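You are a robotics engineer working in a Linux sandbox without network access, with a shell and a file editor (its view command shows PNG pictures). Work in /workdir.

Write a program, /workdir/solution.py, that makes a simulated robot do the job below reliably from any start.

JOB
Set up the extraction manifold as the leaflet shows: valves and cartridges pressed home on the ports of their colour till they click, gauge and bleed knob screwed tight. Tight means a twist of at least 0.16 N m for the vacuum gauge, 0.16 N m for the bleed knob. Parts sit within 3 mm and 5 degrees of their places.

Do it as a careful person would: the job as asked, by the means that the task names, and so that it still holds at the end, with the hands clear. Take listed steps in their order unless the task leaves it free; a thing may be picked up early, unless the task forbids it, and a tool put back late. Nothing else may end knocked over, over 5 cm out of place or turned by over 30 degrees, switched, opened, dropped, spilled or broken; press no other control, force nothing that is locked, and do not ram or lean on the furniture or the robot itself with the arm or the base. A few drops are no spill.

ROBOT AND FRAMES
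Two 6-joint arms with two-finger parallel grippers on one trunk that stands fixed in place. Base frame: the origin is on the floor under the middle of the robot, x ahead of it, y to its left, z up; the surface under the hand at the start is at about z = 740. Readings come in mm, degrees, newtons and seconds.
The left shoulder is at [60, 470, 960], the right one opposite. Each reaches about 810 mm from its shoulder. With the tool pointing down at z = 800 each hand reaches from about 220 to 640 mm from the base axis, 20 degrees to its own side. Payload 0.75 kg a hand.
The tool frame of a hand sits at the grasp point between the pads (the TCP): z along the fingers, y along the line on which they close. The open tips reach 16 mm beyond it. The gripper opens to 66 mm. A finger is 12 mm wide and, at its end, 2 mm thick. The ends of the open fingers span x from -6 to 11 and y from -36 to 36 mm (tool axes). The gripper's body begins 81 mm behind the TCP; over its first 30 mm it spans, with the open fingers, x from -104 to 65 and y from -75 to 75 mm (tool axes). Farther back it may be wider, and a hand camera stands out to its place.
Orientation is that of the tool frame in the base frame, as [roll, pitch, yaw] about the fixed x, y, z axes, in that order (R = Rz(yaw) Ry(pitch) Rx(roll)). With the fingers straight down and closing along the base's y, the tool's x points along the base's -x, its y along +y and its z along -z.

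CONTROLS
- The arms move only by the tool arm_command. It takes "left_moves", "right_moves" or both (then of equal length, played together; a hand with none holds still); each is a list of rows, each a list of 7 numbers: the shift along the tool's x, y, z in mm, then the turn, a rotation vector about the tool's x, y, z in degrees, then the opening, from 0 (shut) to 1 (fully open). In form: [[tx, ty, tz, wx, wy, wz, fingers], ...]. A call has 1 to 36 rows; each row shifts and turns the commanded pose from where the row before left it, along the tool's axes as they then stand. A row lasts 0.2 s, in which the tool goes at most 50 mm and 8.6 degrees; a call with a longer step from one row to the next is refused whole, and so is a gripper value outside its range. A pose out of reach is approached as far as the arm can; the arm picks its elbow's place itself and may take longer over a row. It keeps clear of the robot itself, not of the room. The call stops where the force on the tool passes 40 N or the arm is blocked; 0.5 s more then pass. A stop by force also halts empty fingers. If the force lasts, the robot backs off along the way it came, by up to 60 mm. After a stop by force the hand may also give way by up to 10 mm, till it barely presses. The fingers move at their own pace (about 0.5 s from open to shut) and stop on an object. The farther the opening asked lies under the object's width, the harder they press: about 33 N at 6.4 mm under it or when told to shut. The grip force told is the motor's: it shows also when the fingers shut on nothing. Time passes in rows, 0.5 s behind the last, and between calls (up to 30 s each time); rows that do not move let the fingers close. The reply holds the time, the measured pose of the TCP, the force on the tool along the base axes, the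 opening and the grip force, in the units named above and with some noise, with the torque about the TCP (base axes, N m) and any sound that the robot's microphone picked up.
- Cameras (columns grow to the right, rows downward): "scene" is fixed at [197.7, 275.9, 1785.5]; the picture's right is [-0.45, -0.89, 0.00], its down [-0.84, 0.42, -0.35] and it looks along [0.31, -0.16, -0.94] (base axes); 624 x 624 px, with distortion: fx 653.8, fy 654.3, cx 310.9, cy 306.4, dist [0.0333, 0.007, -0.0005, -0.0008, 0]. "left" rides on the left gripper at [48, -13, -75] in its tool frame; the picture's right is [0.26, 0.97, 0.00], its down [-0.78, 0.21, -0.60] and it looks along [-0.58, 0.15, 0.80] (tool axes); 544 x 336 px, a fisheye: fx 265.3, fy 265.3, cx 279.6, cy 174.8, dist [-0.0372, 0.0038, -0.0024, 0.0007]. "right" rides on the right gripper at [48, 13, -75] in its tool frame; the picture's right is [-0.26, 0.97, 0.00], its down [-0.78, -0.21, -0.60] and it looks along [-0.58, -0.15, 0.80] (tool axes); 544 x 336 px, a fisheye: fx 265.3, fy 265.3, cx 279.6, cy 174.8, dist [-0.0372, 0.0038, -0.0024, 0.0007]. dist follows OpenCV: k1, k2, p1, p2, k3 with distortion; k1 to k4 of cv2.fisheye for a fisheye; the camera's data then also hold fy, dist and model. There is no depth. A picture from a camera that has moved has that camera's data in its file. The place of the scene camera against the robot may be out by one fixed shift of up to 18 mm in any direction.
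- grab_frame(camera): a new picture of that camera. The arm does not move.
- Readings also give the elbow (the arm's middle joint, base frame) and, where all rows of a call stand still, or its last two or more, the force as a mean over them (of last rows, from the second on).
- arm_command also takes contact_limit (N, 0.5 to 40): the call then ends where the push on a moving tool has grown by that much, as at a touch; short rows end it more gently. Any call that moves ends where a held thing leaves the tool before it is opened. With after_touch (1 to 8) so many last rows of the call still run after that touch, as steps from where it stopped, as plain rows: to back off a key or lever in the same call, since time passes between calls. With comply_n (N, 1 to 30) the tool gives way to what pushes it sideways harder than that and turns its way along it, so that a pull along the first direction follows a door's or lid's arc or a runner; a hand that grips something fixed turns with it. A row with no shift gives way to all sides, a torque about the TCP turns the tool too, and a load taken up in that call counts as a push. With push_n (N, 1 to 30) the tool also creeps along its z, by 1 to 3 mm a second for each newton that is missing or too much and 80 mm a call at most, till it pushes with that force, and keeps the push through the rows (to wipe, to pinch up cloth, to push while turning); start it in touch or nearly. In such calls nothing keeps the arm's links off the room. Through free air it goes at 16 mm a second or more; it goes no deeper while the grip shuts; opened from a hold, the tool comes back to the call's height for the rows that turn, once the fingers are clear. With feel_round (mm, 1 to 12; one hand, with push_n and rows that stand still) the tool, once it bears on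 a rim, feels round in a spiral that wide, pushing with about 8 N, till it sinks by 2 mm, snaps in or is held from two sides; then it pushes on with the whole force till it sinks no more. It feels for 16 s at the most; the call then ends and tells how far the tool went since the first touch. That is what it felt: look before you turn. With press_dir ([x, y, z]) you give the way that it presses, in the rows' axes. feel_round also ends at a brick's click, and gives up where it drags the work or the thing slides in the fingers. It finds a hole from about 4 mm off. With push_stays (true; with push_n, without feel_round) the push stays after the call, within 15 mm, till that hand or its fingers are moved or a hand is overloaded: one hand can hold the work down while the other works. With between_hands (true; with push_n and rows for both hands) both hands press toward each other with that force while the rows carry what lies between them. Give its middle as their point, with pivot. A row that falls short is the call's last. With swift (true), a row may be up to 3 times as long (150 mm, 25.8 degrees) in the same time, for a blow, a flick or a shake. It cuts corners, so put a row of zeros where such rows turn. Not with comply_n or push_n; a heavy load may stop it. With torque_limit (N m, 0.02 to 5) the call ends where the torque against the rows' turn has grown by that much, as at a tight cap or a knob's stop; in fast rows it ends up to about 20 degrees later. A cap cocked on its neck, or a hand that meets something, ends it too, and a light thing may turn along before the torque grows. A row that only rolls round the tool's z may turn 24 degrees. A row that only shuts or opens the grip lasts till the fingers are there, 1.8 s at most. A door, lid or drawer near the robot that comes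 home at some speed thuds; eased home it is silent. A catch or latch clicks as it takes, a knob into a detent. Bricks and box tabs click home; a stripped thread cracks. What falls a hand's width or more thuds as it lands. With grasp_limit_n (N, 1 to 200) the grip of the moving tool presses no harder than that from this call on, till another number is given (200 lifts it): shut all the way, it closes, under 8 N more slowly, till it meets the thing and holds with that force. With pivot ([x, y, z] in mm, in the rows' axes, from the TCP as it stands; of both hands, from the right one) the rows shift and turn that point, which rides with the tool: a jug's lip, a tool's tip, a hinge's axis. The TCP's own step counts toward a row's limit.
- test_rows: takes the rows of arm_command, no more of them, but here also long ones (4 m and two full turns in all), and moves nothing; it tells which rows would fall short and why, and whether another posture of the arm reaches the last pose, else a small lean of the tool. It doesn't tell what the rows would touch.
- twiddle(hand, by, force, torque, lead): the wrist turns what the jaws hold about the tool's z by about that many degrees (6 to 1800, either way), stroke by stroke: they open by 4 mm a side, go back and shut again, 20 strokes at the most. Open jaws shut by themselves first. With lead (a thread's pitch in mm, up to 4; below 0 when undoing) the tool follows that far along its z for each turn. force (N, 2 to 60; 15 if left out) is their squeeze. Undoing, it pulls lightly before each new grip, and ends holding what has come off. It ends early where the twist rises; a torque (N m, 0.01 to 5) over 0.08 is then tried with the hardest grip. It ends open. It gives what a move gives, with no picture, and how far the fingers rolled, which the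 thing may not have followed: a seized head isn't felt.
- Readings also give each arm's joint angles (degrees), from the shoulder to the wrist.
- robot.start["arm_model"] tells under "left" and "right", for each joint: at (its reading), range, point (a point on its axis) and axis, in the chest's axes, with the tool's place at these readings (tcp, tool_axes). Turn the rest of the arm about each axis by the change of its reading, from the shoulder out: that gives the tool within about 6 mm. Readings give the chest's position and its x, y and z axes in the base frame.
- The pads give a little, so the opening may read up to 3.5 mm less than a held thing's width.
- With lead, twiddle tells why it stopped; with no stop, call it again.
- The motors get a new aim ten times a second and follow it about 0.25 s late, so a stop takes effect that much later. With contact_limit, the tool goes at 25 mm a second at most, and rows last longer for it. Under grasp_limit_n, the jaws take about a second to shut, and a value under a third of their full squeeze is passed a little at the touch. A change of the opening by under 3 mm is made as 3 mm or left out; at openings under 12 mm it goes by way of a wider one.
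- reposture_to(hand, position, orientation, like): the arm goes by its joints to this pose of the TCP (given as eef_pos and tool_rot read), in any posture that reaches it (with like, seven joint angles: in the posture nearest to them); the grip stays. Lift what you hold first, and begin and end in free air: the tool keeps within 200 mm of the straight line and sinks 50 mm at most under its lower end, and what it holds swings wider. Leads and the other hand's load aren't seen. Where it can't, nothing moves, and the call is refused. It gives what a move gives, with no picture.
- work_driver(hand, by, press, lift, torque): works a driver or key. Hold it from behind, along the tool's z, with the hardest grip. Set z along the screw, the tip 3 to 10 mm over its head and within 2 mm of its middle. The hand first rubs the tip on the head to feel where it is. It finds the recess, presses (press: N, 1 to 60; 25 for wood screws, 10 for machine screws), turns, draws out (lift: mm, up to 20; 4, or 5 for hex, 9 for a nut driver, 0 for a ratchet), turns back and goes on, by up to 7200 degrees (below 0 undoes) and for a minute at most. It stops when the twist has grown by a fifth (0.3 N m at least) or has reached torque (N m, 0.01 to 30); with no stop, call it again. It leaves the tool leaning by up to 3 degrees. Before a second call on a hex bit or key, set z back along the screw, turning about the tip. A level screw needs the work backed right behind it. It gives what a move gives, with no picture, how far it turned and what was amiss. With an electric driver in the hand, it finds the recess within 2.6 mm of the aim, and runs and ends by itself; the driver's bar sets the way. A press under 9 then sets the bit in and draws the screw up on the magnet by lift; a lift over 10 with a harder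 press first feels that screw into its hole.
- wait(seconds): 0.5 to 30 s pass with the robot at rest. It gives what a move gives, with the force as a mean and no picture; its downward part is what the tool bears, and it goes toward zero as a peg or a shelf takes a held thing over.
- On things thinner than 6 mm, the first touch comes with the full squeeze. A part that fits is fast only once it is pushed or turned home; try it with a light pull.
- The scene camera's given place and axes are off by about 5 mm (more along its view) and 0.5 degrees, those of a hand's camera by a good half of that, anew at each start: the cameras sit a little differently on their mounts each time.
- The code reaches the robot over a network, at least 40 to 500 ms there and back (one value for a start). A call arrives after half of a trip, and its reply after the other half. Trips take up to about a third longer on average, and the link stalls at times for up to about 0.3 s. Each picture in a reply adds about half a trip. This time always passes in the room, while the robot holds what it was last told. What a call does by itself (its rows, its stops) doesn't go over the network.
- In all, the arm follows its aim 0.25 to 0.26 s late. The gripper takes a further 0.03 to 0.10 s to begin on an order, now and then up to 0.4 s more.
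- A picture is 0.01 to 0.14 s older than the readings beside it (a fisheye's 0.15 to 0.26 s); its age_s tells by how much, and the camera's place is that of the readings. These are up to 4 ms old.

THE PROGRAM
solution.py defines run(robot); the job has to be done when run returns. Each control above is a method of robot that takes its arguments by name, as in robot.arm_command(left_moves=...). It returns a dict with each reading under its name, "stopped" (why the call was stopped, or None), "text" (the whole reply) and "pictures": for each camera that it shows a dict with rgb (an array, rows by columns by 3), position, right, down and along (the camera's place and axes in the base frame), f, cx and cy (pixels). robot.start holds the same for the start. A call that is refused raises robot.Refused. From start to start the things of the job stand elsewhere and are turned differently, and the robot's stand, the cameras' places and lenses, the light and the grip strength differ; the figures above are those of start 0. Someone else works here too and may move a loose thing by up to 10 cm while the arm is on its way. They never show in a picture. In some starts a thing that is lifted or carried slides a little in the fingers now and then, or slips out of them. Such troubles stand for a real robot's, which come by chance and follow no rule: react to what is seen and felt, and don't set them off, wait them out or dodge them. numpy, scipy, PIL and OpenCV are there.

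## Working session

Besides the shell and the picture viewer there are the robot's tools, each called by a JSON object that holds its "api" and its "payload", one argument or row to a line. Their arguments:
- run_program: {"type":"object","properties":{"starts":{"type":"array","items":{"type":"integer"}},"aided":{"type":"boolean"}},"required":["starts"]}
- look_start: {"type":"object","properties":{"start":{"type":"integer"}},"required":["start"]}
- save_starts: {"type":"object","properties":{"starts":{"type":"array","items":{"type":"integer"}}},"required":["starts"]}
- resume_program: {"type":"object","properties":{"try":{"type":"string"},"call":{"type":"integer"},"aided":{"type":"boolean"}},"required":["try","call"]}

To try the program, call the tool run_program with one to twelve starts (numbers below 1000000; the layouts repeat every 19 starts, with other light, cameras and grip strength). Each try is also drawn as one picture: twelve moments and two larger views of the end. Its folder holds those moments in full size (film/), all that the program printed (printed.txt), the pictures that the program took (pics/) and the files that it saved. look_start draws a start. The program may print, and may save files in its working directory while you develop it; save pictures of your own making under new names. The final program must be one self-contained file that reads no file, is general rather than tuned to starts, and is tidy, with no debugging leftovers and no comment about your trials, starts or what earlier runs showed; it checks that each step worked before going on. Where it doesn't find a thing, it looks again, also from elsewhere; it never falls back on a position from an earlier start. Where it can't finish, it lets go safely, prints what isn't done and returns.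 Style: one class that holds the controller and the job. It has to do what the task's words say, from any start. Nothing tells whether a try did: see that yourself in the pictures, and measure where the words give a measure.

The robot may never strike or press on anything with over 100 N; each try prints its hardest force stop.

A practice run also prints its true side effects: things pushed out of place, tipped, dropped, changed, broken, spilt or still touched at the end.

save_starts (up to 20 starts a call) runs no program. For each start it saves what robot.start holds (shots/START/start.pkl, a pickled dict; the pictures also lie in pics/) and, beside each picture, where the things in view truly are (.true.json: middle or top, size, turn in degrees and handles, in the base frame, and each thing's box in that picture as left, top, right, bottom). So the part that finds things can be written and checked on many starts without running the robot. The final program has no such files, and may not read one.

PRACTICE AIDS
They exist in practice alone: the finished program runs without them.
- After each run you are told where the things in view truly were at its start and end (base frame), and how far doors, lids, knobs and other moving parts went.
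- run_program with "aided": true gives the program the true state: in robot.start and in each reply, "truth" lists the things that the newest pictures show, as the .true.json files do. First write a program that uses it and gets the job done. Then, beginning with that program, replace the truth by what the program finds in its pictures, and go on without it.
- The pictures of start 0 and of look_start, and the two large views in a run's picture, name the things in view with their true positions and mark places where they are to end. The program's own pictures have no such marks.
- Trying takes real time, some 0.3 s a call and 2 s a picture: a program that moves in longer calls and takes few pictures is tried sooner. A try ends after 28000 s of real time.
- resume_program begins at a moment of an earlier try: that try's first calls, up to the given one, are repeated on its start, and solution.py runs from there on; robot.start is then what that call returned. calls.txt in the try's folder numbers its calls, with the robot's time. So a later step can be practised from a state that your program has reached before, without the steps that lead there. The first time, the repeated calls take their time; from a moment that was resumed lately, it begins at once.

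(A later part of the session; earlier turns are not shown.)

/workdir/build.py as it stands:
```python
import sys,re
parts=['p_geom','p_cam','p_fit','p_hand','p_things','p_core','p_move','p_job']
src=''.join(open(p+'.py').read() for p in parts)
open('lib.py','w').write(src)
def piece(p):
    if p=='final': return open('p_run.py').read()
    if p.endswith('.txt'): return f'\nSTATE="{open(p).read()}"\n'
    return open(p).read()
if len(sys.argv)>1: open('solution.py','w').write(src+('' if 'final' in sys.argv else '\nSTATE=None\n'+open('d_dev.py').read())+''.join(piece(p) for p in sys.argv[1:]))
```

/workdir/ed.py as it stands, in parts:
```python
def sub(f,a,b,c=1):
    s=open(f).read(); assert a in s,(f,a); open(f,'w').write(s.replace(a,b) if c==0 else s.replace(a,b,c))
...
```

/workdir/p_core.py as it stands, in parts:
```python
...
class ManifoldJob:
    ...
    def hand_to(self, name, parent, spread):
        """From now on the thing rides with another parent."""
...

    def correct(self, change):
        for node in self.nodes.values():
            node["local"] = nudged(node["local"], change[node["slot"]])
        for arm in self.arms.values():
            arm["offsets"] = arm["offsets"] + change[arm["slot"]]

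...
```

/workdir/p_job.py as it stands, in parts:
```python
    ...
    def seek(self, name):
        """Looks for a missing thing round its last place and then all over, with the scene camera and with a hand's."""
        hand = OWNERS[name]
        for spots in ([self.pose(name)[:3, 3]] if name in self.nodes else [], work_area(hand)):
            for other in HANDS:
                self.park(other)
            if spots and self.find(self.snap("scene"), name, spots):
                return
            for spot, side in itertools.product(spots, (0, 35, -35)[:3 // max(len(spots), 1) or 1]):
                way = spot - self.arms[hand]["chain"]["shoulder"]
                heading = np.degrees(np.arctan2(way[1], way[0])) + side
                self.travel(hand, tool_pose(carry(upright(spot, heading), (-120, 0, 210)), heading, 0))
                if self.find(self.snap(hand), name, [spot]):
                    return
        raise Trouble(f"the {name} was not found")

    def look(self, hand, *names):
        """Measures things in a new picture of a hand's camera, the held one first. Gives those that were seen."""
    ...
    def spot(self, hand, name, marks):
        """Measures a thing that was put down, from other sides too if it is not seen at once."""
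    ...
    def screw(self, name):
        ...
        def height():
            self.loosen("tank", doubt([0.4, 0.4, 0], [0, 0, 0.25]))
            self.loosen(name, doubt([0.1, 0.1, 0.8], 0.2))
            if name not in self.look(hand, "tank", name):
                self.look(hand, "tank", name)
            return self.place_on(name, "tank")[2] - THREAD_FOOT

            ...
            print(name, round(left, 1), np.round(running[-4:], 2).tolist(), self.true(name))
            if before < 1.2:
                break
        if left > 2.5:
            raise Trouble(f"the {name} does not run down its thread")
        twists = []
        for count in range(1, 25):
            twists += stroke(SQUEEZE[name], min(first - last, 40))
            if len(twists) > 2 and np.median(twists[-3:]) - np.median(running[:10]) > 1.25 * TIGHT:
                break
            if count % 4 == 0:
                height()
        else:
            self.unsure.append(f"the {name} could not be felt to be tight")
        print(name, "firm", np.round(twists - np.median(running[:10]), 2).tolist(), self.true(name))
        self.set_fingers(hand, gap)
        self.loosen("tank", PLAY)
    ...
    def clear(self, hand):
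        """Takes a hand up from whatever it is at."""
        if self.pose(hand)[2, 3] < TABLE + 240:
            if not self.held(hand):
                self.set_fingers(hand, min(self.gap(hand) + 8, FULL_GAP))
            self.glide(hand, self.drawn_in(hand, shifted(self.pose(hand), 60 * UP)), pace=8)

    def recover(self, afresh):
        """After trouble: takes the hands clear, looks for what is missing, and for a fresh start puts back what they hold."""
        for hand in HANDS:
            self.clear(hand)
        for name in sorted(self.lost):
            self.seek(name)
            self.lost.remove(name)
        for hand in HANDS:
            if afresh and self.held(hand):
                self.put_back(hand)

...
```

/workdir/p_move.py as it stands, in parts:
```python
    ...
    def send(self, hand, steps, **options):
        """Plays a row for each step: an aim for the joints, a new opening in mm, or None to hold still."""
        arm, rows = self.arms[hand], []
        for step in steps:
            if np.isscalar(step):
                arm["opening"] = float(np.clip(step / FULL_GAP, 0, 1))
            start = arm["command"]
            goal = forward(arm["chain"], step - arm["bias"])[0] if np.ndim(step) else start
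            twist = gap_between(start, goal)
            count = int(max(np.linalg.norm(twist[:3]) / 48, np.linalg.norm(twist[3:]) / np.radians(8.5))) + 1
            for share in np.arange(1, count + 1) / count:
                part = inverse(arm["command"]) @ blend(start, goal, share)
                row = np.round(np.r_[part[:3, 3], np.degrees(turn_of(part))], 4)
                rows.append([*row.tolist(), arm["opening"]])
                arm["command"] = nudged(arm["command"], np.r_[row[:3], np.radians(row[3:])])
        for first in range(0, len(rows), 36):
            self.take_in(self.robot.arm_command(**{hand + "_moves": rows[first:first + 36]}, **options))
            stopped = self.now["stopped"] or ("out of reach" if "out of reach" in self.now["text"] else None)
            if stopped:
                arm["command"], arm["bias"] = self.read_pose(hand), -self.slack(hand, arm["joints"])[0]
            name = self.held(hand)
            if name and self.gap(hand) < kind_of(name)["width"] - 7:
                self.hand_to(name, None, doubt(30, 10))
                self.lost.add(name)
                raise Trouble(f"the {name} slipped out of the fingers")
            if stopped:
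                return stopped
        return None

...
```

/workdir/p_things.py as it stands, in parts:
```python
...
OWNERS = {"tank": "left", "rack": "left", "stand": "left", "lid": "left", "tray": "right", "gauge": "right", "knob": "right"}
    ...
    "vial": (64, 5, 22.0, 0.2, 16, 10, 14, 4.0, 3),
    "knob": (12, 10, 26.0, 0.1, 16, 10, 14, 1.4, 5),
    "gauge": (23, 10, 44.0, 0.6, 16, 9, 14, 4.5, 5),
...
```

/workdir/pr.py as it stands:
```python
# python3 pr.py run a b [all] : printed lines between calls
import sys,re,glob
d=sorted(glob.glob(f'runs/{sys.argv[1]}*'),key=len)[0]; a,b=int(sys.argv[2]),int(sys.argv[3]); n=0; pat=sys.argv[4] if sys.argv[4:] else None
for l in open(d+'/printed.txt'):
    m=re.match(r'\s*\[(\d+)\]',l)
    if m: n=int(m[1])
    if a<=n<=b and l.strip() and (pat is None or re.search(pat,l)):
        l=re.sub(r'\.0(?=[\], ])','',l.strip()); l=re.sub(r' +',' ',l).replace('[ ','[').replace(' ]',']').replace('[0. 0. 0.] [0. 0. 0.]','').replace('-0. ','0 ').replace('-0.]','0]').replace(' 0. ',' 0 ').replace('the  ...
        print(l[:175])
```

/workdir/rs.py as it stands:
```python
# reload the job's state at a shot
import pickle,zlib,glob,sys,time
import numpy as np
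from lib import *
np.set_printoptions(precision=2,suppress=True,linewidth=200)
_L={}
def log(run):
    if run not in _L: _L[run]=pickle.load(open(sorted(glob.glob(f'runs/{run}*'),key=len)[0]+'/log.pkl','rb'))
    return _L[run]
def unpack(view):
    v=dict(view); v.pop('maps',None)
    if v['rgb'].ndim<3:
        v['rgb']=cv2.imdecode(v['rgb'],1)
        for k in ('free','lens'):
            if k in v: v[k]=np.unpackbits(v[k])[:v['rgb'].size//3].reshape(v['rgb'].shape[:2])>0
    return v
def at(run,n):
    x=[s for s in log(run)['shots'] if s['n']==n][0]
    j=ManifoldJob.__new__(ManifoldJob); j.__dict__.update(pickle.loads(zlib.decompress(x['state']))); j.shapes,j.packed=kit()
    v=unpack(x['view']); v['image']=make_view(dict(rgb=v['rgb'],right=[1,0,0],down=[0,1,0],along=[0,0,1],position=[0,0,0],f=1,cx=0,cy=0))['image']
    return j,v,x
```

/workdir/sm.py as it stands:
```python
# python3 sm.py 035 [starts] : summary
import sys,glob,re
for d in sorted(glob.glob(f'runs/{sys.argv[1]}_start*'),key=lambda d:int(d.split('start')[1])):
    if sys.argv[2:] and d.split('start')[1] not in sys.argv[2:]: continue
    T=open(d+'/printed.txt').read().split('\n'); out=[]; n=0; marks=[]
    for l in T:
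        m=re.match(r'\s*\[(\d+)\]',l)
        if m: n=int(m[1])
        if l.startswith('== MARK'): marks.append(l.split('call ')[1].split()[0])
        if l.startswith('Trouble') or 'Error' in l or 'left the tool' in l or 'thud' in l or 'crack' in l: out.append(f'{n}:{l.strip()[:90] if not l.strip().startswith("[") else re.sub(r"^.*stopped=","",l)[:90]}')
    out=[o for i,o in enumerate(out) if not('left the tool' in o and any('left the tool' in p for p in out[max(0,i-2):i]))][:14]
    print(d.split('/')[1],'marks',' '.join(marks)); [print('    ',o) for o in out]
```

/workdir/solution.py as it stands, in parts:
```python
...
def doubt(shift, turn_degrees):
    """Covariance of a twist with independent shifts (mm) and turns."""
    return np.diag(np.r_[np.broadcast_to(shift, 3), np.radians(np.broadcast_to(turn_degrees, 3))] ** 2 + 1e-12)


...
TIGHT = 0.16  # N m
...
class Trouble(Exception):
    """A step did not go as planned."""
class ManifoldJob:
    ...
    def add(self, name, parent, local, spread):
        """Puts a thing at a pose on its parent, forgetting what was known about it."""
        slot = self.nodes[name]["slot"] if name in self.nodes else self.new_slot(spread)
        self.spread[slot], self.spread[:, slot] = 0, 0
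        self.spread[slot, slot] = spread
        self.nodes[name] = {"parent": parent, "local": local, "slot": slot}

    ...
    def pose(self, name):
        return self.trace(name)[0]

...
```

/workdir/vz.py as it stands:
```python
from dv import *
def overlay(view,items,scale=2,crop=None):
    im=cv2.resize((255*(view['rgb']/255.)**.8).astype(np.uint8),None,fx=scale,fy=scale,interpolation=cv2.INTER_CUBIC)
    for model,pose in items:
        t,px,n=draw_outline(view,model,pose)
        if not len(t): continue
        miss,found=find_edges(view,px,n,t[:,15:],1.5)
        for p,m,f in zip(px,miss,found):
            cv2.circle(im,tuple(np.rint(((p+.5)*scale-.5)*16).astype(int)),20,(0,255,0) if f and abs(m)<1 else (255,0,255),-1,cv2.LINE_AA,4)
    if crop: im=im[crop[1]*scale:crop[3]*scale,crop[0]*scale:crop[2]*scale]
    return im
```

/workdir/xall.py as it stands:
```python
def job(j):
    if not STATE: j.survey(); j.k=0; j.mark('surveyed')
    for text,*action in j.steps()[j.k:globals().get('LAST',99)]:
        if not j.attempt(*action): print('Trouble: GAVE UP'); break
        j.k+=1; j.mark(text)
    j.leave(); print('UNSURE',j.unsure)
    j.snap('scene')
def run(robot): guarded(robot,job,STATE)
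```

```bash
cd /workdir && cat ed.py && python3 - <<'E'
from ed import *
sub('p_things.py','"knob": (12, 10, 26.0, 0.1, 16, 10, 14, 1.4, 5)','"knob": (12, 10, 26.0, 0.1, 16, 10, 14, 4.0, 5)')
sub('p_job.py','''            if name not in self.look(hand, "tank", name):
                self.look(hand, "tank", name)
''','''            if not any(name in self.look(hand, "tank", name) for _ in range(2)):
                self.lost.add(name)
                raise Trouble(f"the {name} is not on its stud")
''')
sub('p_job.py','> 1.25 * TIGHT:','> TIGHT:')
sub('p_job.py','''        hand = OWNERS[name]
        for spots''','''        hand = OWNERS.get(name) or ("left" if self.pose(name)[1, 3] > 0 else "right")
        for spots''')
E
python3 build.py xall.py && python3 -c "import ast;ast.parse(open('solution.py').read())"
```

```text
def sub(f,a,b,c=1):
    s=open(f).read(); assert a in s,(f,a); open(f,'w').write(s.replace(a,b) if c==0 else s.replace(a,b,c))
def cut(f,a,b,new):
    s=open(f).read(); i=s.index(a); k=s.index(b,i) if b else len(s); open(f,'w').write(s[:i]+new+s[k:])
```

```bash
cd /workdir && python3 - <<'E'
from ed import *
sub('p_job.py','''                self.lost.add(name)
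                raise Trouble(f"the {name} is not on its stud")
''','''                self.clear(hand)
                if not self.spot(hand, name, ["tank"]):
                    self.lose(name)
                raise Trouble(f"the {name} is not seen on its stud")
''')
sub('p_move.py','''                self.hand_to(name, None, doubt(30, 10))
                self.lost.add(name)
''','''                self.lose(name)
''')
sub('p_core.py','''    def correct(self, change):''','''    def lose(self, name):
        self.hand_to(name, None, doubt(30, 10))
        self.lost.add(name)

    def correct(self, change):''')
E
python3 build.py xall.py && python3 -c "import ast;ast.parse(open('solution.py').read())"
```

```text
(no output)
```

{"api": "run_program", "payload": {
  "starts": [13,14,15,16,17,18,31,38,39,40,46,48],
  "aided": true
}}

```text
start 13: the program ran to its end; ended at 2503 s after 986 calls; force stops 0; side effects: none; picture: runs/038_start13/film.png
truly, at the start (base frame, mm): vial rack middle [420.0, 325.0, 781.0], turned -91.0 degrees; amber vial middle [543.0, 419.0, 782.0], turned -106.0 degrees; amber vial middle [530.0, 374.0, 782.0], turned -106.0 degrees; amber vial middle [517.0, 330.0, 782.0], turned -106.0 degrees; amber vial middle [504.0, 286.0, 782.0], turned -106.0 degrees; manifold lid middle [718.0, 353.0, 760.0], turned -104.0 degrees; flow valve middle [478.0, -260.0, 764.0], turned -69.0 degrees; flow valve middle [445.0, -175.0, 764.0], turned -69.0 degrees; flow valve middle [495.0, -303.0, 764.0], turned -69.0 degrees; flow valve middle [462.0, -218.0, 764.0], turned -69.0 degrees; extraction cartridge middle [508.0, -200.0, 786.0], turned -69.0 degrees; extraction cartridge middle [541.0, -285.0, 786.0],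 turned -69.0 degrees; extraction cartridge middle [492.0, -157.0, 786.0], turned -69.0 degrees; extraction cartridge middle [525.0, -242.0, 786.0], turned -69.0 degrees; vacuum gauge middle [649.0, -231.0, 757.0], turned -69.0 degrees; bleed knob middle [617.0, -292.0, 750.0], turned -107.0 degrees
truly, at the end (base frame, mm): vial rack middle [533.0, 68.0, 792.0], turned -90.0 degrees; manifold lid middle [534.0, 69.0, 858.0], turned -90.0 degrees; flow valve middle [534.0, 144.0, 863.0], turned -109.0 degrees; flow valve middle [534.0, 104.0, 862.0], turned -16.0 degrees; flow valve middle [534.0, 34.0, 862.0], turned -18.0 degrees; flow valve middle [534.0, -5.0, 862.0], turned -29.0 degrees; extraction cartridge middle [534.0, 145.0, 907.0], turned 27.0 degrees; extraction cartridge middle [534.0, 104.0, 907.0], turned -50.0 degrees; extraction cartridge middle [534.0, 34.0, 906.0], turned -34.0 degrees; extraction cartridge middle [534.0, -5.0, 906.0], turned -23.0 degrees; vacuum gauge middle [567.0, -74.0, 807.0], turned -29.0 degrees; bleed knob middle [501.0, -74.0, 800.0], turned -98.0 degrees

start 14: the program ran to its end; ended at 2940 s after 1157 calls; force stops 0; side effects: none; picture: runs/038_start14/film.png
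truly, at the start (base frame, mm): vial rack middle [458.0, 348.0, 781.0], turned -96.0 degrees; amber vial middle [555.0, 406.0, 782.0], turned -80.0 degrees; amber vial middle [563.0, 360.0, 782.0], turned -80.0 degrees; amber vial middle [570.0, 315.0, 782.0], turned -80.0 degrees; amber vial middle [578.0, 270.0, 782.0], turned -80.0 degrees; manifold lid middle [755.0, 362.0, 760.0], turned -115.0 degrees; flow valve middle [424.0, -254.0, 764.0], turned -128.0 degrees; flow valve middle [480.0, -181.0, 764.0], turned -128.0 degrees; flow valve middle [396.0, -291.0, 764.0], turned -128.0 degrees; flow valve middle [452.0, -218.0, 764.0], turned -128.0 degrees; extraction cartridge middle [492.0, -248.0, 786.0], turned -128.0 degrees; extraction cartridge middle [436.0, -321.0, 787.0], turned -128.0 degrees; extraction cartridge middle [520.0, -212.0, 786.0], turned -128.0 degrees; extraction cartridge middle [464.0, -285.0, 787.0], turned -128.0 degrees; vacuum gauge middle [673.0, -213.0, 757.0], turned -101.0 degrees; bleed knob middle [677.0, -277.0, 750.0], turned -113.0 degrees
truly, at the end (base frame, mm): vial rack middle [533.0, 70.0, 792.0], turned -90.0 degrees; manifold lid middle [534.0, 71.0, 858.0], turned -90.0 degrees; flow valve middle [534.0, 146.0, 863.0], turned -67.0 degrees; flow valve middle [534.0, 106.0, 863.0], turned -66.0 degrees; flow valve middle [534.0, 36.0, 862.0], turned -137.0 degrees; flow valve middle [534.0, -4.0, 862.0], turned -86.0 degrees; extraction cartridge middle [534.0, 146.0, 907.0], turned -152.0 degrees; extraction cartridge middle [534.0, 106.0, 908.0], turned -134.0 degrees; extraction cartridge middle [534.0, 36.0, 906.0], turned -86.0 degrees; extraction cartridge middle [534.0, -4.0, 906.0], turned -78.0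 degrees; vacuum gauge middle [567.0, -74.0, 807.0], turned -97.0 degrees; bleed knob middle [501.0, -74.0, 800.0], turned -91.0 degrees

start 15: the program ran to its end; ended at 2284 s after 906 calls; force stops 0; side effects: none; picture: runs/038_start15/film.png
truly, at the start (base frame, mm): vial rack middle [408.0, 285.0, 781.0], turned -93.0 degrees; amber vial middle [608.0, 411.0, 782.0], turned -92.0 degrees; amber vial middle [606.0, 365.0, 782.0], turned -92.0 degrees; amber vial middle [605.0, 319.0, 782.0], turned -92.0 degrees; amber vial middle [603.0, 273.0, 782.0], turned -92.0 degrees; manifold lid middle [742.0, 355.0, 760.0], turned -69.0 degrees; flow valve middle [354.0, -172.0, 764.0], turned -109.0 degrees; flow valve middle [384.0, -84.0, 764.0], turned -109.0 degrees; flow valve middle [340.0, -215.0, 764.0], turned -109.0 degrees; flow valve middle [369.0, -128.0, 764.0], turned -109.0 degrees; extraction cartridge middle [416.0, -144.0, 786.0], turned -109.0 degrees; extraction cartridge middle [387.0, -231.0, 786.0], turned -109.0 degrees; extraction cartridge middle [431.0, -100.0, 786.0], turned -109.0 degrees; extraction cartridge middle [402.0, -188.0, 786.0], turned -109.0 degrees; vacuum gauge middle [581.0, -171.0, 757.0], turned -121.0 degrees; bleed knob middle [506.0, -266.0, 750.0], turned -74.0 degrees
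truly, at the end (base frame, mm): vial rack middle [536.0, 72.0, 792.0], turned -91.0 degrees; manifold lid middle [534.0, 70.0, 858.0], turned -90.0 degrees; flow valve middle [535.0, 145.0, 863.0], turned -36.0 degrees; flow valve middle [534.0, 105.0, 863.0], turned -64.0 degrees; flow valve middle [534.0, 35.0, 862.0], turned -134.0 degrees; flow valve middle [533.0, -5.0, 863.0], turned -80.0 degrees; extraction cartridge middle [534.0, 146.0, 907.0], turned -110.0 degrees; extraction cartridge middle [534.0, 106.0, 907.0], turned -137.0 degrees; extraction cartridge middle [534.0, 36.0, 906.0], turned -84.0 degrees; extraction cartridge middle [533.0, -4.0, 907.0], turned -75.0 degrees; vacuum gauge middle [566.0, -74.0, 807.0], turned -126.0 degrees; bleed knob middle [500.0, -74.0, 800.0], turned -56.0 degrees

start 16: the program ran to its end; ended at 2178 s after 870 calls; force stops 0; side effects: none; picture: runs/038_start16/film.png
truly, at the start (base frame, mm): vial rack middle [405.0, 221.0, 781.0], turned -105.0 degrees; amber vial middle [573.0, 462.0, 782.0], turned -98.0 degrees; amber vial middle [567.0, 416.0, 782.0], turned -98.0 degrees; amber vial middle [561.0, 371.0, 782.0], turned -98.0 degrees; amber vial middle [555.0, 325.0, 782.0], turned -98.0 degrees; manifold lid middle [724.0, 373.0, 760.0], turned -90.0 degrees; flow valve middle [384.0, -235.0, 764.0], turned -121.0 degrees; flow valve middle [430.0, -155.0, 764.0], turned -121.0 degrees; flow valve middle [360.0, -274.0, 764.0], turned -121.0 degrees; flow valve middle [407.0, -195.0, 764.0], turned -121.0 degrees; extraction cartridge middle [450.0, -221.0, 786.0], turned -121.0 degrees; extraction cartridge middle [403.0, -300.0, 786.0], turned -121.0 degrees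; extraction cartridge middle [473.0, -181.0, 786.0], turned -121.0 degrees; extraction cartridge middle [427.0, -260.0, 786.0], turned -121.0 degrees; vacuum gauge middle [592.0, -219.0, 757.0], turned -123.0 degrees; bleed knob middle [678.0, -296.0, 750.0], turned -93.0 degrees
truly, at the end (base frame, mm): vial rack middle [531.0, 66.0, 792.0], turned -94.0 degrees; manifold lid middle [529.0, 67.0, 858.0], turned -94.0 degrees; flow valve middle [535.0, 141.0, 862.0], turned -31.0 degrees; flow valve middle [532.0, 101.0, 862.0], turned -45.0 degrees; flow valve middle [526.0, 32.0, 862.0], turned -136.0 degrees; flow valve middle [523.0, -8.0, 862.0], turned -81.0 degrees; extraction cartridge middle [535.0, 141.0, 907.0], turned -151.0 degrees; extraction cartridge middle [531.0, 101.0, 907.0], turned -52.0 degrees; extraction cartridge middle [526.0, 32.0, 907.0], turned -81.0 degrees; extraction cartridge middle [523.0, -8.0, 906.0], turned -76.0 degrees; vacuum gauge middle [550.0, -78.0, 807.0], turned -105.0 degrees; bleed knob middle [484.0, -73.0, 800.0], turned -85.0 degrees

start 17: the program ran to its end; ended at 395 s after 165 calls; force stops 0; side effects: none; picture: runs/038_start17/film.png
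truly, at the start (base frame, mm): vial rack middle [454.0, 356.0, 781.0], turned -113.0 degrees; amber vial middle [602.0, 379.0, 782.0], turned -97.0 degrees; amber vial middle [597.0, 333.0, 782.0], turned -97.0 degrees; amber vial middle [592.0, 288.0, 782.0], turned -97.0 degrees; amber vial middle [586.0, 242.0, 782.0], turned -97.0 degrees; manifold lid middle [743.0, 361.0, 760.0], turned -78.0 degrees; flow valve middle [370.0, -237.0, 764.0], turned -103.0 degrees; flow valve middle [391.0, -148.0, 764.0], turned -103.0 degrees; flow valve middle [360.0, -282.0, 764.0], turned -103.0 degrees; flow valve middle [380.0, -192.0, 764.0], turned -103.0 degrees; extraction cartridge middle [429.0, -204.0, 786.0], turned -103.0 degrees; extraction cartridge middle [408.0, -293.0, 786.0], turned -103.0 degrees; extraction cartridge middle [439.0, -159.0, 786.0], turned -103.0 degrees; extraction cartridge middle [419.0, -248.0, 786.0], turned -103.0 degrees; vacuum gauge middle [574.0, -220.0, 757.0], turned -67.0 degrees; bleed knob middle [719.0, -284.0, 750.0], turned -118.0 degrees
truly, at the end (base frame, mm): vial rack middle [537.0, 68.0, 792.0], turned -90.0 degrees; amber vial middle [537.0, -7.0, 792.0], turned -138.0 degrees; amber vial middle [597.0, 333.0, 782.0], turned -97.0 degrees; amber vial middle [592.0, 288.0, 782.0], turned -97.0 degrees; amber vial middle [586.0, 242.0, 782.0], turned -97.0 degrees; manifold lid middle [743.0, 361.0, 760.0], turned -78.0 degrees; flow valve middle [370.0, -237.0, 764.0], turned -103.0 degrees; flow valve middle [391.0, -148.0, 764.0], turned -103.0 degrees; flow valve middle [360.0, -282.0, 764.0], turned -103.0 degrees; flow valve middle [380.0, -192.0, 764.0], turned -103.0 degrees; extraction cartridge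 middle [429.0, -204.0, 786.0], turned -103.0 degrees; extraction cartridge middle [408.0, -293.0, 786.0], turned -103.0 degrees; extraction cartridge middle [439.0, -159.0, 786.0], turned -103.0 degrees; extraction cartridge middle [419.0, -248.0, 786.0], turned -103.0 degrees; vacuum gauge middle [574.0, -220.0, 757.0], turned -67.0 degrees; bleed knob middle [719.0, -284.0, 750.0], turned -118.0 degrees

start 18: the program ran to its end; ended at 2301 s after 911 calls; force stops 1, the hardest at 40 N; side effects: none; picture: runs/038_start18/film.png
truly, at the start (base frame, mm): vial rack middle [371.0, 279.0, 781.0], turned -102.0 degrees; amber vial middle [561.0, 411.0, 782.0], turned -124.0 degrees; amber vial middle [535.0, 373.0, 782.0], turned -124.0 degrees; amber vial middle [510.0, 335.0, 782.0], turned -124.0 degrees; amber vial middle [484.0, 297.0, 782.0], turned -124.0 degrees; manifold lid middle [786.0, 338.0, 760.0], turned -90.0 degrees; flow valve middle [420.0, -269.0, 764.0], turned -78.0 degrees; flow valve middle [401.0, -179.0, 764.0], turned -78.0 degrees; flow valve middle [430.0, -314.0, 764.0], turned -78.0 degrees; flow valve middle [411.0, -224.0, 764.0], turned -78.0 degrees; extraction cartridge middle [460.0, -214.0, 786.0], turned -78.0 degrees; extraction cartridge middle [479.0, -303.0, 786.0], turned -78.0 degrees; extraction cartridge middle [450.0, -169.0, 786.0], turned -78.0 degrees; extraction cartridge middle [469.0, -259.0, 786.0], turned -78.0 degrees; vacuum gauge middle [554.0, -267.0, 757.0], turned -75.0 degrees; bleed knob middle [627.0, -283.0, 750.0], turned -93.0 degrees
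truly, at the end (base frame, mm): vial rack middle [533.0, 69.0, 792.0], turned -90.0 degrees; manifold lid middle [535.0, 70.0, 858.0], turned -90.0 degrees; flow valve middle [534.0, 145.0, 863.0], turned -7.0 degrees; flow valve middle [534.0, 105.0, 862.0], turned -78.0 degrees; flow valve middle [535.0, 35.0, 863.0], turned -82.0 degrees; flow valve middle [535.0, -5.0, 863.0], turned -37.0 degrees; extraction cartridge middle [534.0, 145.0, 907.0], turned -58.0 degrees; extraction cartridge middle [534.0, 105.0, 907.0], turned -63.0 degrees; extraction cartridge middle [535.0, 35.0, 907.0], turned -43.0 degrees; extraction cartridge middle [535.0, -6.0, 907.0], turned -33.0 degrees; vacuum gauge middle [568.0, -74.0, 807.0], turned 34.0 degrees; bleed knob middle [502.0, -75.0, 800.0], turned -67.0 degrees

start 31: the program ran to its end; ended at 2119 s after 854 calls; force stops 0; side effects: none; picture: runs/038_start31/film.png
truly, at the start (base frame, mm): vial rack middle [391.0, 277.0, 781.0], turned -92.0 degrees; amber vial middle [502.0, 415.0, 782.0], turned -80.0 degrees; amber vial middle [510.0, 370.0, 782.0], turned -80.0 degrees; amber vial middle [518.0, 324.0, 782.0], turned -80.0 degrees; amber vial middle [527.0, 279.0, 782.0], turned -80.0 degrees; manifold lid middle [704.0, 368.0, 760.0], turned -79.0 degrees; flow valve middle [360.0, -230.0, 764.0], turned -93.0 degrees; flow valve middle [365.0, -138.0, 764.0], turned -93.0 degrees; flow valve middle [357.0, -276.0, 764.0], turned -93.0 degrees; flow valve middle [362.0, -184.0, 764.0], turned -93.0 degrees; extraction cartridge middle [412.0, -186.0, 786.0], turned -93.0 degrees; extraction cartridge middle [407.0, -278.0, 786.0], turned -93.0 degrees; extraction cartridge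 middle [415.0, -141.0, 786.0], turned -93.0 degrees; extraction cartridge middle [409.0, -232.0, 786.0], turned -93.0 degrees; vacuum gauge middle [584.0, -165.0, 757.0], turned -100.0 degrees; bleed knob middle [685.0, -216.0, 750.0], turned -121.0 degrees
truly, at the end (base frame, mm): vial rack middle [537.0, 68.0, 792.0], turned -90.0 degrees; manifold lid middle [534.0, 70.0, 858.0], turned -90.0 degrees; flow valve middle [534.0, 145.0, 862.0], turned -23.0 degrees; flow valve middle [534.0, 105.0, 862.0], turned -33.0 degrees; flow valve middle [534.0, 35.0, 863.0], turned -104.0 degrees; flow valve middle [534.0, -5.0, 863.0], turned -58.0 degrees; extraction cartridge middle [534.0, 145.0, 906.0], turned -138.0 degrees; extraction cartridge middle [534.0, 105.0, 907.0], turned -25.0 degrees; extraction cartridge middle [412.0, -143.0, 786.0], turned -94.0 degrees; extraction cartridge middle [333.0, 75.0, 749.0], turned -112.0 degrees; vacuum gauge middle [566.0, -75.0, 807.0], turned -85.0 degrees; bleed knob middle [500.0, -75.0, 800.0], turned -131.0 degrees

start 38: the simulator could not run this start; take another

start 39: the program ran to its end; ended at 2215 s after 886 calls; force stops 0; side effects: none; picture: runs/038_start39/film.png
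truly, at the start (base frame, mm): vial rack middle [465.0, 325.0, 781.0], turned -85.0 degrees; amber vial middle [579.0, 420.0, 782.0], turned -78.0 degrees; amber vial middle [589.0, 375.0, 782.0], turned -78.0 degrees; amber vial middle [599.0, 330.0, 782.0], turned -78.0 degrees; amber vial middle [609.0, 285.0, 782.0], turned -78.0 degrees; manifold lid middle [705.0, 329.0, 760.0], turned -88.0 degrees; flow valve middle [428.0, -243.0, 764.0], turned -103.0 degrees; flow valve middle [449.0, -153.0, 764.0], turned -103.0 degrees; flow valve middle [418.0, -288.0, 764.0], turned -103.0 degrees; flow valve middle [438.0, -198.0, 764.0], turned -103.0 degrees; extraction cartridge middle [487.0, -209.0, 786.0], turned -103.0 degrees; extraction cartridge middle [466.0, -299.0, 786.0], turned -103.0 degrees; extraction cartridge middle [497.0, -164.0, 786.0], turned -103.0 degrees; extraction cartridge middle [477.0, -254.0, 786.0], turned -103.0 degrees; vacuum gauge middle [642.0, -139.0, 757.0], turned -61.0 degrees; bleed knob middle [658.0, -334.0, 750.0], turned -119.0 degrees
truly, at the end (base frame, mm): vial rack middle [536.0, 71.0, 792.0], turned -90.0 degrees; manifold lid middle [534.0, 71.0, 858.0], turned -90.0 degrees; flow valve middle [534.0, 146.0, 863.0], turned -95.0 degrees; flow valve middle [534.0, 106.0, 863.0], turned -37.0 degrees; flow valve middle [535.0, 36.0, 862.0], turned -57.0 degrees; flow valve middle [535.0, -4.0, 863.0], turned -61.0 degrees; extraction cartridge middle [534.0, 146.0, 907.0], turned -148.0 degrees; extraction cartridge middle [534.0, 106.0, 907.0], turned -59.0 degrees; extraction cartridge middle [534.0, 36.0, 907.0], turned -69.0 degrees; extraction cartridge middle [535.0, -4.0, 907.0], turned -56.0 degrees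; vacuum gauge middle [568.0, -74.0, 807.0], turned -61.0 degrees; bleed knob middle [502.0, -74.0, 800.0], turned -152.0 degrees

start 40: the program ran to its end; ended at 606 s after 274 calls; force stops 0; side effects: none; picture: runs/038_start40/film.png
truly, at the start (base frame, mm): vial rack middle [387.0, 349.0, 781.0], turned -70.0 degrees; amber vial middle [500.0, 450.0, 782.0], turned -73.0 degrees; amber vial middle [513.0, 406.0, 782.0], turned -73.0 degrees; amber vial middle [527.0, 362.0, 782.0], turned -73.0 degrees; amber vial middle [540.0, 318.0, 782.0], turned -73.0 degrees; manifold lid middle [757.0, 340.0, 760.0], turned -67.0 degrees; flow valve middle [413.0, -241.0, 764.0], turned -75.0 degrees; flow valve middle [390.0, -153.0, 764.0], turned -75.0 degrees; flow valve middle [425.0, -286.0, 764.0], turned -75.0 degrees; flow valve middle [402.0, -197.0, 764.0], turned -75.0 degrees; extraction cartridge middle [450.0, -184.0, 786.0], turned -75.0 degrees; extraction cartridge middle [473.0, -273.0, 786.0], turned -75.0 degrees; extraction cartridge middle [438.0, -140.0, 786.0], turned -75.0 degrees; extraction cartridge middle [462.0, -229.0, 786.0], turned -75.0 degrees; vacuum gauge middle [575.0, -218.0, 757.0], turned -96.0 degrees; bleed knob middle [655.0, -328.0, 750.0], turned -54.0 degrees
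truly, at the end (base frame, mm): vial rack middle [537.0, 70.0, 792.0], turned -90.0 degrees; amber vial middle [537.0, -6.0, 792.0], turned -124.0 degrees; amber vial middle [537.0, 34.0, 792.0], turned -39.0 degrees; amber vial middle [537.0, 104.0, 792.0], turned -93.0 degrees; amber vial middle [537.0, 144.0, 792.0], turned -143.0 degrees; manifold lid middle [757.0, 340.0, 760.0], turned -67.0 degrees; flow valve middle [413.0, -241.0, 764.0], turned -75.0 degrees; flow valve middle [390.0, -153.0, 764.0], turned -75.0 degrees; flow valve middle [425.0, -286.0, 764.0], turned -75.0 degrees; flow valve middle [402.0, -197.0, 764.0], turned -75.0 degrees; extraction cartridge middle [450.0, -184.0, 786.0], turned -75.0 degrees; extraction cartridge middle [473.0, -273.0, 786.0], turned -75.0 degrees; extraction cartridge middle [438.0, -140.0, 786.0], turned -75.0 degrees; extraction cartridge middle [462.0, -229.0, 786.0], turned -75.0 degrees; vacuum gauge middle [575.0, -218.0, 757.0], turned -96.0 degrees; bleed knob middle [655.0, -328.0, 750.0], turned -54.0 degrees

start 46: the simulator could not run this start; take another

start 48: the program ran to its end; ended at 2229 s after 898 calls; force stops 0; side effects: none; picture: runs/038_start48/film.png
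truly, at the start (base frame, mm): vial rack middle [414.0, 263.0, 781.0], turned -89.0 degrees; amber vial middle [578.0, 453.0, 782.0], turned -77.0 degrees; amber vial middle [588.0, 409.0, 782.0], turned -77.0 degrees; amber vial middle [599.0, 364.0, 782.0], turned -77.0 degrees; amber vial middle [609.0, 319.0, 782.0], turned -77.0 degrees; manifold lid middle [721.0, 366.0, 760.0], turned -96.0 degrees; flow valve middle [408.0, -257.0, 764.0], turned -122.0 degrees; flow valve middle [457.0, -180.0, 764.0], turned -122.0 degrees; flow valve middle [383.0, -296.0, 764.0], turned -122.0 degrees; flow valve middle [432.0, -218.0, 764.0], turned -122.0 degrees; extraction cartridge middle [475.0, -245.0, 786.0], turned -122.0 degrees; extraction cartridge middle [425.0, -323.0, 787.0], turned -122.0 degrees; extraction cartridge middle [499.0, -206.0, 786.0], turned -122.0 degrees; extraction cartridge middle [450.0, -284.0, 787.0], turned -122.0 degrees; vacuum gauge middle [592.0, -191.0, 757.0], turned -115.0 degrees; bleed knob middle [729.0, -299.0, 750.0], turned -113.0 degrees
truly, at the end (base frame, mm): vial rack middle [534.0, 69.0, 792.0], turned -90.0 degrees; manifold lid middle [536.0, 72.0, 858.0], turned -90.0 degrees; flow valve middle [536.0, 147.0, 862.0], turned -32.0 degrees; flow valve middle [536.0, 107.0, 862.0], turned -68.0 degrees; flow valve middle [536.0, 37.0, 863.0], turned -78.0 degrees; flow valve middle [535.0, -3.0, 862.0], turned -79.0 degrees; extraction cartridge middle [536.0, 147.0, 907.0], turned -112.0 degrees; extraction cartridge middle [536.0, 107.0, 907.0], turned -53.0 degrees; extraction cartridge middle [536.0, 37.0, 907.0], turned -82.0 degrees; extraction cartridge middle [536.0, -3.0, 907.0], turned -132.0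 degrees; vacuum gauge middle [567.0, -73.0, 807.0], turned -109.0 degrees; bleed knob middle [501.0, -72.0, 800.0], turned -103.0 degrees; wiper motor middle [515.0, -585.0, 792.0], turned -90.0 degrees
```

```bash
cd /workdir; python3 sm.py 038 | cut -c1-170; grep -h UNSURE runs/038_*/printed.txt | cut -c1-200; for s in 17 31 40; do grep -A12 Traceback runs/038_start$s/printed.txt | cut -c1-200| head -14; done; python3 t59.py 038
```

```text
038_start13 marks 13 57 101 141 178 217 296 373 419 498 654 694 732 810 903 945 983 986
     598:Trouble: the red valve did not click.
038_start14 marks 13 62 96 128 166 204 285 357 642 726 806 851 887 991 1071 1114 1154 1157
     491:Trouble: the lid does not go into its place.
     592:Trouble: the lid does not go into its place.
038_start15 marks 13 56 96 132 167 208 289 358 402 484 573 615 657 745 823 863 903 906
038_start16 marks 13 54 88 129 162 198 277 350 393 468 549 588 621 701 791 830 867 870
038_start17 marks 13 52 165
     93:Trouble: the vial 1 does not sit right.
     103:Trouble: the vial 1 is not in the fingers.
     122:Trouble: the vial 1 is not in the fingers.
     140:Trouble: the vial 1 is not in the fingers.
     159:Trouble: the vial 1 is not in the fingers.
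     159:Trouble: GAVE UP
038_start18 marks 13 56 95 135 171 206 286 357 405 496 571 619 658 741 830 873 908 911
038_start31 marks 13 56 90 128 164 200 289 355 400 482 571 611 654 734 817 854
     821:Trouble: the tray is not where it was.
     828:Trouble: the tray is not where it was.
     835:Trouble: the tray is not where it was.
     842:Trouble: the tray is not where it was.
     849:Trouble: the tray is not where it was.
     849:Trouble: GAVE UP
038_start38 marks 
038_start39 marks 13 55 99 133 167 206 284 357 405 480 566 604 644 724 806 849 883 886
038_start40 marks 13 56 97 133 166 204 274
     215:Trouble: the knob is not where it was.
     228:Trouble: the knob is not where it was.
     241:Trouble: the knob is not where it was.
     256:Trouble: the knob is not where it was.
     269:Trouble: the knob is not where it was.
     269:Trouble: GAVE UP
038_start46 marks 
038_start48 marks 13 53 91 129 166 204 283 350 402 482 565 607 644 730 818 856 895 898
UNSURE []
UNSURE []
UNSURE []
UNSURE []
UNSURE ['the vial 1 could not be seen in its place']
UNSURE []
UNSURE []
UNSURE []
UNSURE []
UNSURE []
038_start18 384 manifold lid [786.0, 338.0, 760.0] -90.0 -> [779.0, 348.0, 761.0] -88.0 tilt 2 d 12 hands [  23. 1221.] [13.7, 66.0]
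038_start18 386 manifold lid [779.0, 348.0, 761.0] -88.0 -> [751.0, 353.0, 766.0] -87.0 tilt 5 d 28 hands [  23. 1209.] [13.7, 66.0]
```

```bash
cd /workdir && python3 pr.py 038_start17 56 104 | cut -c1-190; python3 pr.py 038_start40 204 230 | cut -c1-190; python3 pr.py 038_start31 790 830 | cut -c1-190
```

```text
[56] left stand: ok 0.91/583/s0 0.91/583/s0 [0.1 -0.1 -0.1] [0 -0.1 0.]
[58] left stand: ok 0.90/558/s0 0.90/559/s0 [0.1 -0.2 0] [0 -0.1 0]
[60] left stand: ok 0.87/403/s1 0.87/403/s0 [0.2 -0.1 0.1] [0 -0.1 -0.1]
[66] left vial 1: ok 0.80/101/s1 0.85/107/s0 [-1.3 0.2 0.5] [0.2 1.1 0] true [602, 379, 782] yaw -97 tilt 0 z [746, 818] e-t [0.6 4.8 0.1]
[68] left vial 1: ok 0.92/135/s0 0.91/134/s0 [0. 0 0.] [0. 0 0.] true [604, 378, 803] yaw -97 tilt 1 z [767, 840] e-t [1. 4.6 0.3]
[70] left vial 1: ok 0.88/130/s0 0.84/125/s0 [0.1 -0.1 0] [-0.1 0 0] true [528, 20, 966] yaw -147 tilt 1 z [930, 1002] e-t [2.7 3.4 -1.1]
[70] left tank: ok 0.91/42/s1 0.91/42/s1 [1.2 0.4 -0.1] [0 -0.1 0.2]
[70] left rack: FAIL None None  true [536, 68, 792] yaw -90 tilt 0 z [751, 833] e-t [1. 4.8 -0.1]
[72] left vial 1: ok 0.82/120/s0 0.79/117/s0 [0. 0 0] [0. 0 0] true [537, -5, 905] yaw -146 tilt 1 z [869, 941] e-t [2.5 3.1 -0.7]
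[72] left tank: ok 0.93/70/s0 0.95/71/s0 [0.3 -0.2 -0.1] [-0.1 0 0.1]
[72] left rack: FAIL None None  true [536, 68, 792] yaw -90 tilt 0 z [751, 833] e-t [1.1 4.7 -0.1]
[74] left vial 1: ok 0.84/124/s0 0.84/124/s0 [0. -0.1 0.] [-0.1 0 0] true [536, -5, 827] yaw -147 tilt 1 z [790, 863] e-t [1.5 3.1 -1.4]
[74] left tank: ok 0.73/115/s1 0.74/116/s2 [0.6 -0.6 -0.1] [0. 0 -0.1]
[74] left rack: ok 0.94/30/s0 0.97/30/s0 [-0.1 0.2 -0.1] [0.1 0 0.]
[76] left vial 1: ok 0.79/116/s0 0.80/119/s0 [0. 0 0.] [0 0 0] true [535, -6, 819] yaw -147 tilt 1 z [783, 856] e-t [1.9 4.5 -0.5]
[76] left tank: ok 0.77/117/s1 0.78/120/s1 [-0.1 -0.3 0.1] [0. 0 0.]
[76] left rack: ok 0.86/36/s1 0.85/35/s0 [0. 0.3 -0.1] [0.1 0 0.]
[81] left vial 1: ok 0.83/111/s0 0.81/108/s0 [0. 0 0] [0. 0 0] true [536, -6, 810] yaw -146 tilt 1 z [774, 846] e-t [1.6 3.4 -1.4]
[81] left tank: ok 0.69/96/s1 0.73/102/s1 [0.4 -0.1 -0.2] [0. 0 0]
[81] left rack: ok 0.72/31/s1 0.86/37/s0 [0.5 -0.6 0] [0. 0 0.1]
[89] left tank: ok 0.84/159/s1 0.85/161/s1 [0.3 -0.3 -0.4] [-0.1 0 -0.1]
[89] left rack: ok 0.78/21/s1 0.78/21/s1 [1. 0.5 0.] [0. 0 0.2]
[89] left vial 1: FAIL 0.38/59/s1 0.37/57/s0  true [537, -7, 792] yaw -138 tilt 0 z [756, 828] e-t [5.1 -7.3 15.7]
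[91] left tank: ok 0.98/175/s0 [0.3 -0.4 -0.3] [0 0 -0.1]
[91] left rack: ok 0.79/27/s0 0.74/25/s0 [0. 0.2 0.] [0 0 0]
[91] left vial 1: FAIL 0.16/24/s3 0.46/68/s28  true [537, -7, 792] yaw -138 tilt 0 z [756, 828] e-t [5.1 -7.2 15.7]
[93] left tank: ok 0.90/167/s1 0.90/166/s0 [1. -0.1 -0.2] [0 -0.1 0]
[93] left rack: ok 0.82/60/s1 0.82/60/s0 [0.3 -0.2 0] [0. 0 0]
[93] left vial 1: FAIL 0.37/57/s3 0.38/59/s6  true [537, -7, 792] yaw -138 tilt 0 z [756, 828] e-t [5.4 -7.3 15.7]
Trouble: the vial 1 does not sit right.
plan vial 1 {'at': 69, 'higher': 5, 'width': 22, 'weight': 0.2, 'lean': 44, 'spare': 8.5, 'hover': 14, 'entry': 4, 'push': 3, 'from': 60.9, 'to': -85, 'ease': 1.5, 'score': -4
[97] left tank: ok 0.86/152/s1 0.87/153/s1 [0 -0.5 -0.6] [-0.2 0 0]
[97] left vial 1: FAIL 0.38/51/s2 0.37/51/s1  true [537, -7, 792] yaw -138 tilt 0 z [756, 828] e-t [5.4 -7.3 15.7]
[99] left tank: ok 0.85/139/s0 0.87/141/s0 [0.2 -0.4 -0.1] [-0.1 0 -0.1]
[99] left vial 1: FAIL 0.30/40/s1 0.28/37/s1  true [537, -7, 792] yaw -138 tilt 0 z [756, 828] e-t [5.5 -7.4 15.7]
[101] left tank: ok 0.79/132/s0 0.80/133/s0 [0.2 0 0.1] [0. -0.1 0]
[101] left vial 1: FAIL 0.39/55/s24 0.39/54/s18  true [537, -7, 792] yaw -138 tilt 0 z [756, 828] e-t [5.4 -7.4 15.7]
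[103] left tank: ok 0.66/98/s0 0.67/98/s1 [0. -0.2 0.1] [0 0 0.]
[103] left vial 1: FAIL 0.32/49/s9 0.29/44/s5  true [537, -7, 792] yaw -138 tilt 0 z [756, 828] e-t [5.4 -7.5 15.7]
Trouble: the vial 1 is not in the fingers.
[204] left tank: ok 0.85/271/s1 0.86/275/s1 [0 -0.2 -0.3] [0 0 0.1]
[204] left rack: ok 0.91/105/s1 0.91/105/s0 [0.2 -0.7 0] [-0.1 0 -0.1]
[204] left vial 4: ok 0.67/81/s0 0.66/80/s0 [0.4 -0.3 0.] [0.2 0.1 0]
== MARK vial 4 into the rack call 204 t=395.4
plan knob {'at': 12, 'higher': 10, 'width': 26, 'weight': 0.1, 'lean': 20, 'spare': 10, 'hover': 14, 'entry': 4, 'push': 5, 'from': 15, 'to': 40, 'ease': 4.6, 'score': 9.9}
[209] right tank: ok 0.84/206/s1 0.84/207/s1 [-0.7 -0.7 -0.1] [0.9 1.1 -2.1]
[211] right tank: ok 0.84/200/s2 0.84/200/s2 [0.2 -0.4 0.9] [0. 0.1 0]
[213] right tank: ok 0.88/182/s2 0.89/185/s2 [-0.4 -0.7 0.5] [-0.1 0 -0.1]
[215] right knob: FAIL 0.50/24/s0 0.52/25/s0  true [655, -328, 750] yaw -54 tilt 0 z [740, 759] e-t [3.2 -1. -0.5]
Trouble: the knob is not where it was.
[220] scene knob: ok 0.98/45/s0 [0 0 0] [0. 0 0.]
plan knob {'at': 12, 'higher': 10, 'width': 26, 'weight': 0.1, 'lean': 20, 'spare': 10, 'hover': 14, 'entry': 4, 'push': 5, 'from': 15, 'to': 40, 'ease': 4.5, 'score': 9.9}
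[222] right tank: ok 0.84/207/s1 0.84/207/s1 [-0.2 0.9 -0.6] [0.1 0 0.1]
[224] right tank: ok 0.84/198/s1 0.84/198/s1 [0.3 -0.5 0.4] [0 0 -0.1]
[226] right tank: ok 0.88/184/s2 0.89/186/s1 [-0.5 -0.5 0.2] [0 0 0]
[228] right knob: FAIL 0.46/22/s0 0.50/24/s0  true [655, -328, 750] yaw -54 tilt 0 z [740, 759] e-t [2.6 -1.3 -0.5]
Trouble: the knob is not where it was.
[792] left lid: ok 0.81/85/s0 [-0.3 0.1 -0.2] [0. 0.1 0.]
[794] left red cartridge: ok 0.84/31/s1 0.84/31/s0 [0.4 0 -0.2] [0 -0.5 -0.2] true [536, -1, 938] yaw -128 tilt 1 z [900, 976] e-t [1.4 -5.2 0.3]
[796] left red cartridge: ok 0.89/33/s1 0.89/34/s0 [0. 0.1 -0.1] [0.2 -0.1 -0.3] true [518, 162, 987] yaw -138 tilt 1 z [950, 1025] e-t [3.7 -4.7 1.]
[796] left lid: ok 0.92/117/s0 0.91/115/s0 [-0.2 -0.3 -0.1] [0. 0 0.1]
[798] left red cartridge: ok 0.82/31/s0 0.86/32/s0 [-0.1 0.1 -0.1] [0.2 0.1 -0.1] true [534, 147, 927] yaw -138 tilt 1 z [889, 965] e-t [3.2 -5.5 0.4]
[798] left lid: ok 0.92/137/s0 0.93/139/s0 [0. 0 -0.2] [0 0.1 -0.1]
[800] left red cartridge: ok 0.84/32/s0 0.89/33/s0 [0. 0 0] [0 -0.1 0.] true [534, 146, 919] yaw -138 tilt 1 z [881, 957] e-t [3.1 -5.4 0.4]
[800] left lid: ok 0.94/144/s0 0.94/144/s0 [0.1 0 0] [0. 0 0]
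[808] left red cartridge: ok 0.76/28/s0 0.84/31/s0 [0 0 0] [0.1 0 0] true [534, 145, 912] yaw -138 tilt 1 z [874, 950] e-t [3.4 -5. 0.6]
[808] left lid: ok 0.90/139/s0 0.90/139/s0 [0 0 0.1] [0 0.1 0.]
push 11 [-2, 1, 14.2] [0.7 -0.5 -3.] [0.4 0.4 0.]
push 14 [2.5, -1.9, 17.6] [0.7 -0.3 -3.4] [0.7 0.7 0.]
push 17 [2.5, -0.9, 17.7] [0.6 -0.3 -3.6] [0.9 1. 0.]
push 20 [3.5, -1.8, 21] [0.5 -0.3 -4.2] [1.3 1.2 0.]
[813] t=1971.2 stopped=None ['heard: snap']
push 23 [2, -1.8, 21.5] [0.2 -0.9 -7.9] [1.8 1.3 0.]
== MARK red cartridge pressed home call 817 t=1980.7
plan green cartridge {'at': 30, 'higher': 10, 'width': 16, 'weight': 0.1, 'lean': 48, 'spare': 16, 'hover': 12, 'entry': 2.3, 'push': 9, 'from': 109.2, 'to': 45, 'ease': 6.4, 
[821] right tray: FAIL 0.51/132/s1 0.51/132/s1 
Trouble: the tray is not where it was.
[826] scene tray: ok 0.70/253/s0 [0 -0.2 -0.2] [0. 0 0]
plan green cartridge {'at': 30, 'higher': 10, 'width': 16, 'weight': 0.1, 'lean': 48, 'spare': 16, 'hover': 12, 'entry': 2.3, 'push': 9, 'from': 109.3, 'to': 45, 'ease': 6.4, 
[828] right tray: FAIL 0.54/139/s0 0.53/137/s0 
Trouble: the tray is not where it was.
```

```bash
cd /workdir && python3 show.py 038_start17 81 89 91 93 s=1 c=2 && cp v/a.png v/a1.png && python3 show.py 038_start40 213 215 s=1.3 c=2 && cp v/a.png v/a2.png && python3 - <<'E'
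import rs,numpy as np
L=rs.log('038_start17')
for n,k,kw,r in L['calls']:
    if 76<=n<=89 and k!='grab_frame':
        t=[(x['centre'],x['tilt']) for x in r.get('truth',[]) if 'amber' in x['name'] and x['centre'][1]<100]
        print(n,len(kw.get('left_moves',[])),r.get('left_eef_pos'),r.get('left_contact_force'),r.get('left_finger_gap'),t,(r['stopped'] or '')[:60])
L=rs.log('038_start31'); last=None
for n,k,kw,r in L['calls']:
    if k!='grab_frame':
        t=[(x['centre'],x['tilt']) for x in r.get('truth',[]) if 'cartridge' in x['name'] and x['centre'][2]<800]
        if t!=last and n>600: print(n,r.get('right_eef_pos'),r['right_tool_rot'],r.get('right_finger_gap'),t)
        last=t
E
```

```text
77 3 [540.9, 2.0, 857.8] [-13.8, 9.7, 1.3] 20.7 [([535.0, -6.0, 814.0], 1)] 
78 3 [542.1, 0.9, 858.7] [6.1, -2.4, 5.1] 20.7 [([537.0, -8.0, 815.0], 1)] 
79 3 [541.6, 1.9, 857.7] [-10.5, 7.5, 0.9] 20.7 [([536.0, -7.0, 814.0], 1)] 
80 3 [541.4, 2.1, 853.1] [-14.3, 10.3, 1.0] 20.7 [([536.0, -6.0, 810.0], 1)] 
82 6 [544.1, -1.6, 859.8] [-10.2, 7.2, 3.6] 20.7 [([539.0, -10.0, 816.0], 1)] 
83 10 [545.1, -7.6, 859.5] [2.4, -2.2, 11.4] 20.7 [([539.0, -13.0, 817.0], 6)] 
84 11 [546.4, -9.7, 856.2] [2.9, -0.4, 17.3] 20.7 [([539.0, -13.0, 814.0], 11)] 
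85 5 [545.5, -9.1, 851.4] [3.9, -4.6, 1.9] 20.7 [([539.0, -13.0, 809.0], 11)] 
86 1 [546.2, -7.8, 850.0] [0.3, 0.2, 2.4] 31.8 [([537.0, -7.0, 792.0], 0)] 
87 12 [544.3, -5.1, 876.7] [-5.6, 3.9, -2.0] 31.8 [([537.0, -7.0, 792.0], 0)] 
88 10 [537.6, 50.0, 936.2] [-1.7, 0.2, -1.5] 65.9 [([537.0, -7.0, 792.0], 0)] 
626 [354.7, -184.0, 803.7] [177.0, 36.1, -175.3] 15.8 [([410.0, -189.0, 786.0], 0), ([404.0, -280.0, 786.0], 0), ([412.0, -143.0, 786.0], 0), ([407.0, -234.0, 786.0], 0)]
664 [398.8, -279.4, 789.6] [176.5, 39.8, 174.7] 14.6 [([410.0, -189.0, 786.0], 0), ([404.0, -280.0, 787.0], 0), ([412.0, -143.0, 786.0], 0), ([407.0, -234.0, 786.0], 0)]
666 [398.5, -278.5, 809.3] [176.6, 39.7, 175.0] 14.6 [([409.0, -189.0, 786.0], 0), ([412.0, -143.0, 786.0], 0), ([406.0, -235.0, 786.0], 0)]
747 [410.5, -192.0, 791.2] [177.9, 36.8, -105.3] 14.9 [([410.0, -189.0, 787.0], 0), ([412.0, -143.0, 786.0], 0), ([363.0, -195.0, 766.0], 90)]
749 [410.0, -191.1, 810.3] [177.9, 36.9, -105.0] 14.9 [([412.0, -143.0, 786.0], 0), ([330.0, 69.0, 749.0], 88)]
751 [518.1, -20.8, 993.5] [177.3, 35.1, -139.5] 14.9 [([412.0, -143.0, 786.0], 0), ([333.0, 75.0, 749.0], 88)]
```

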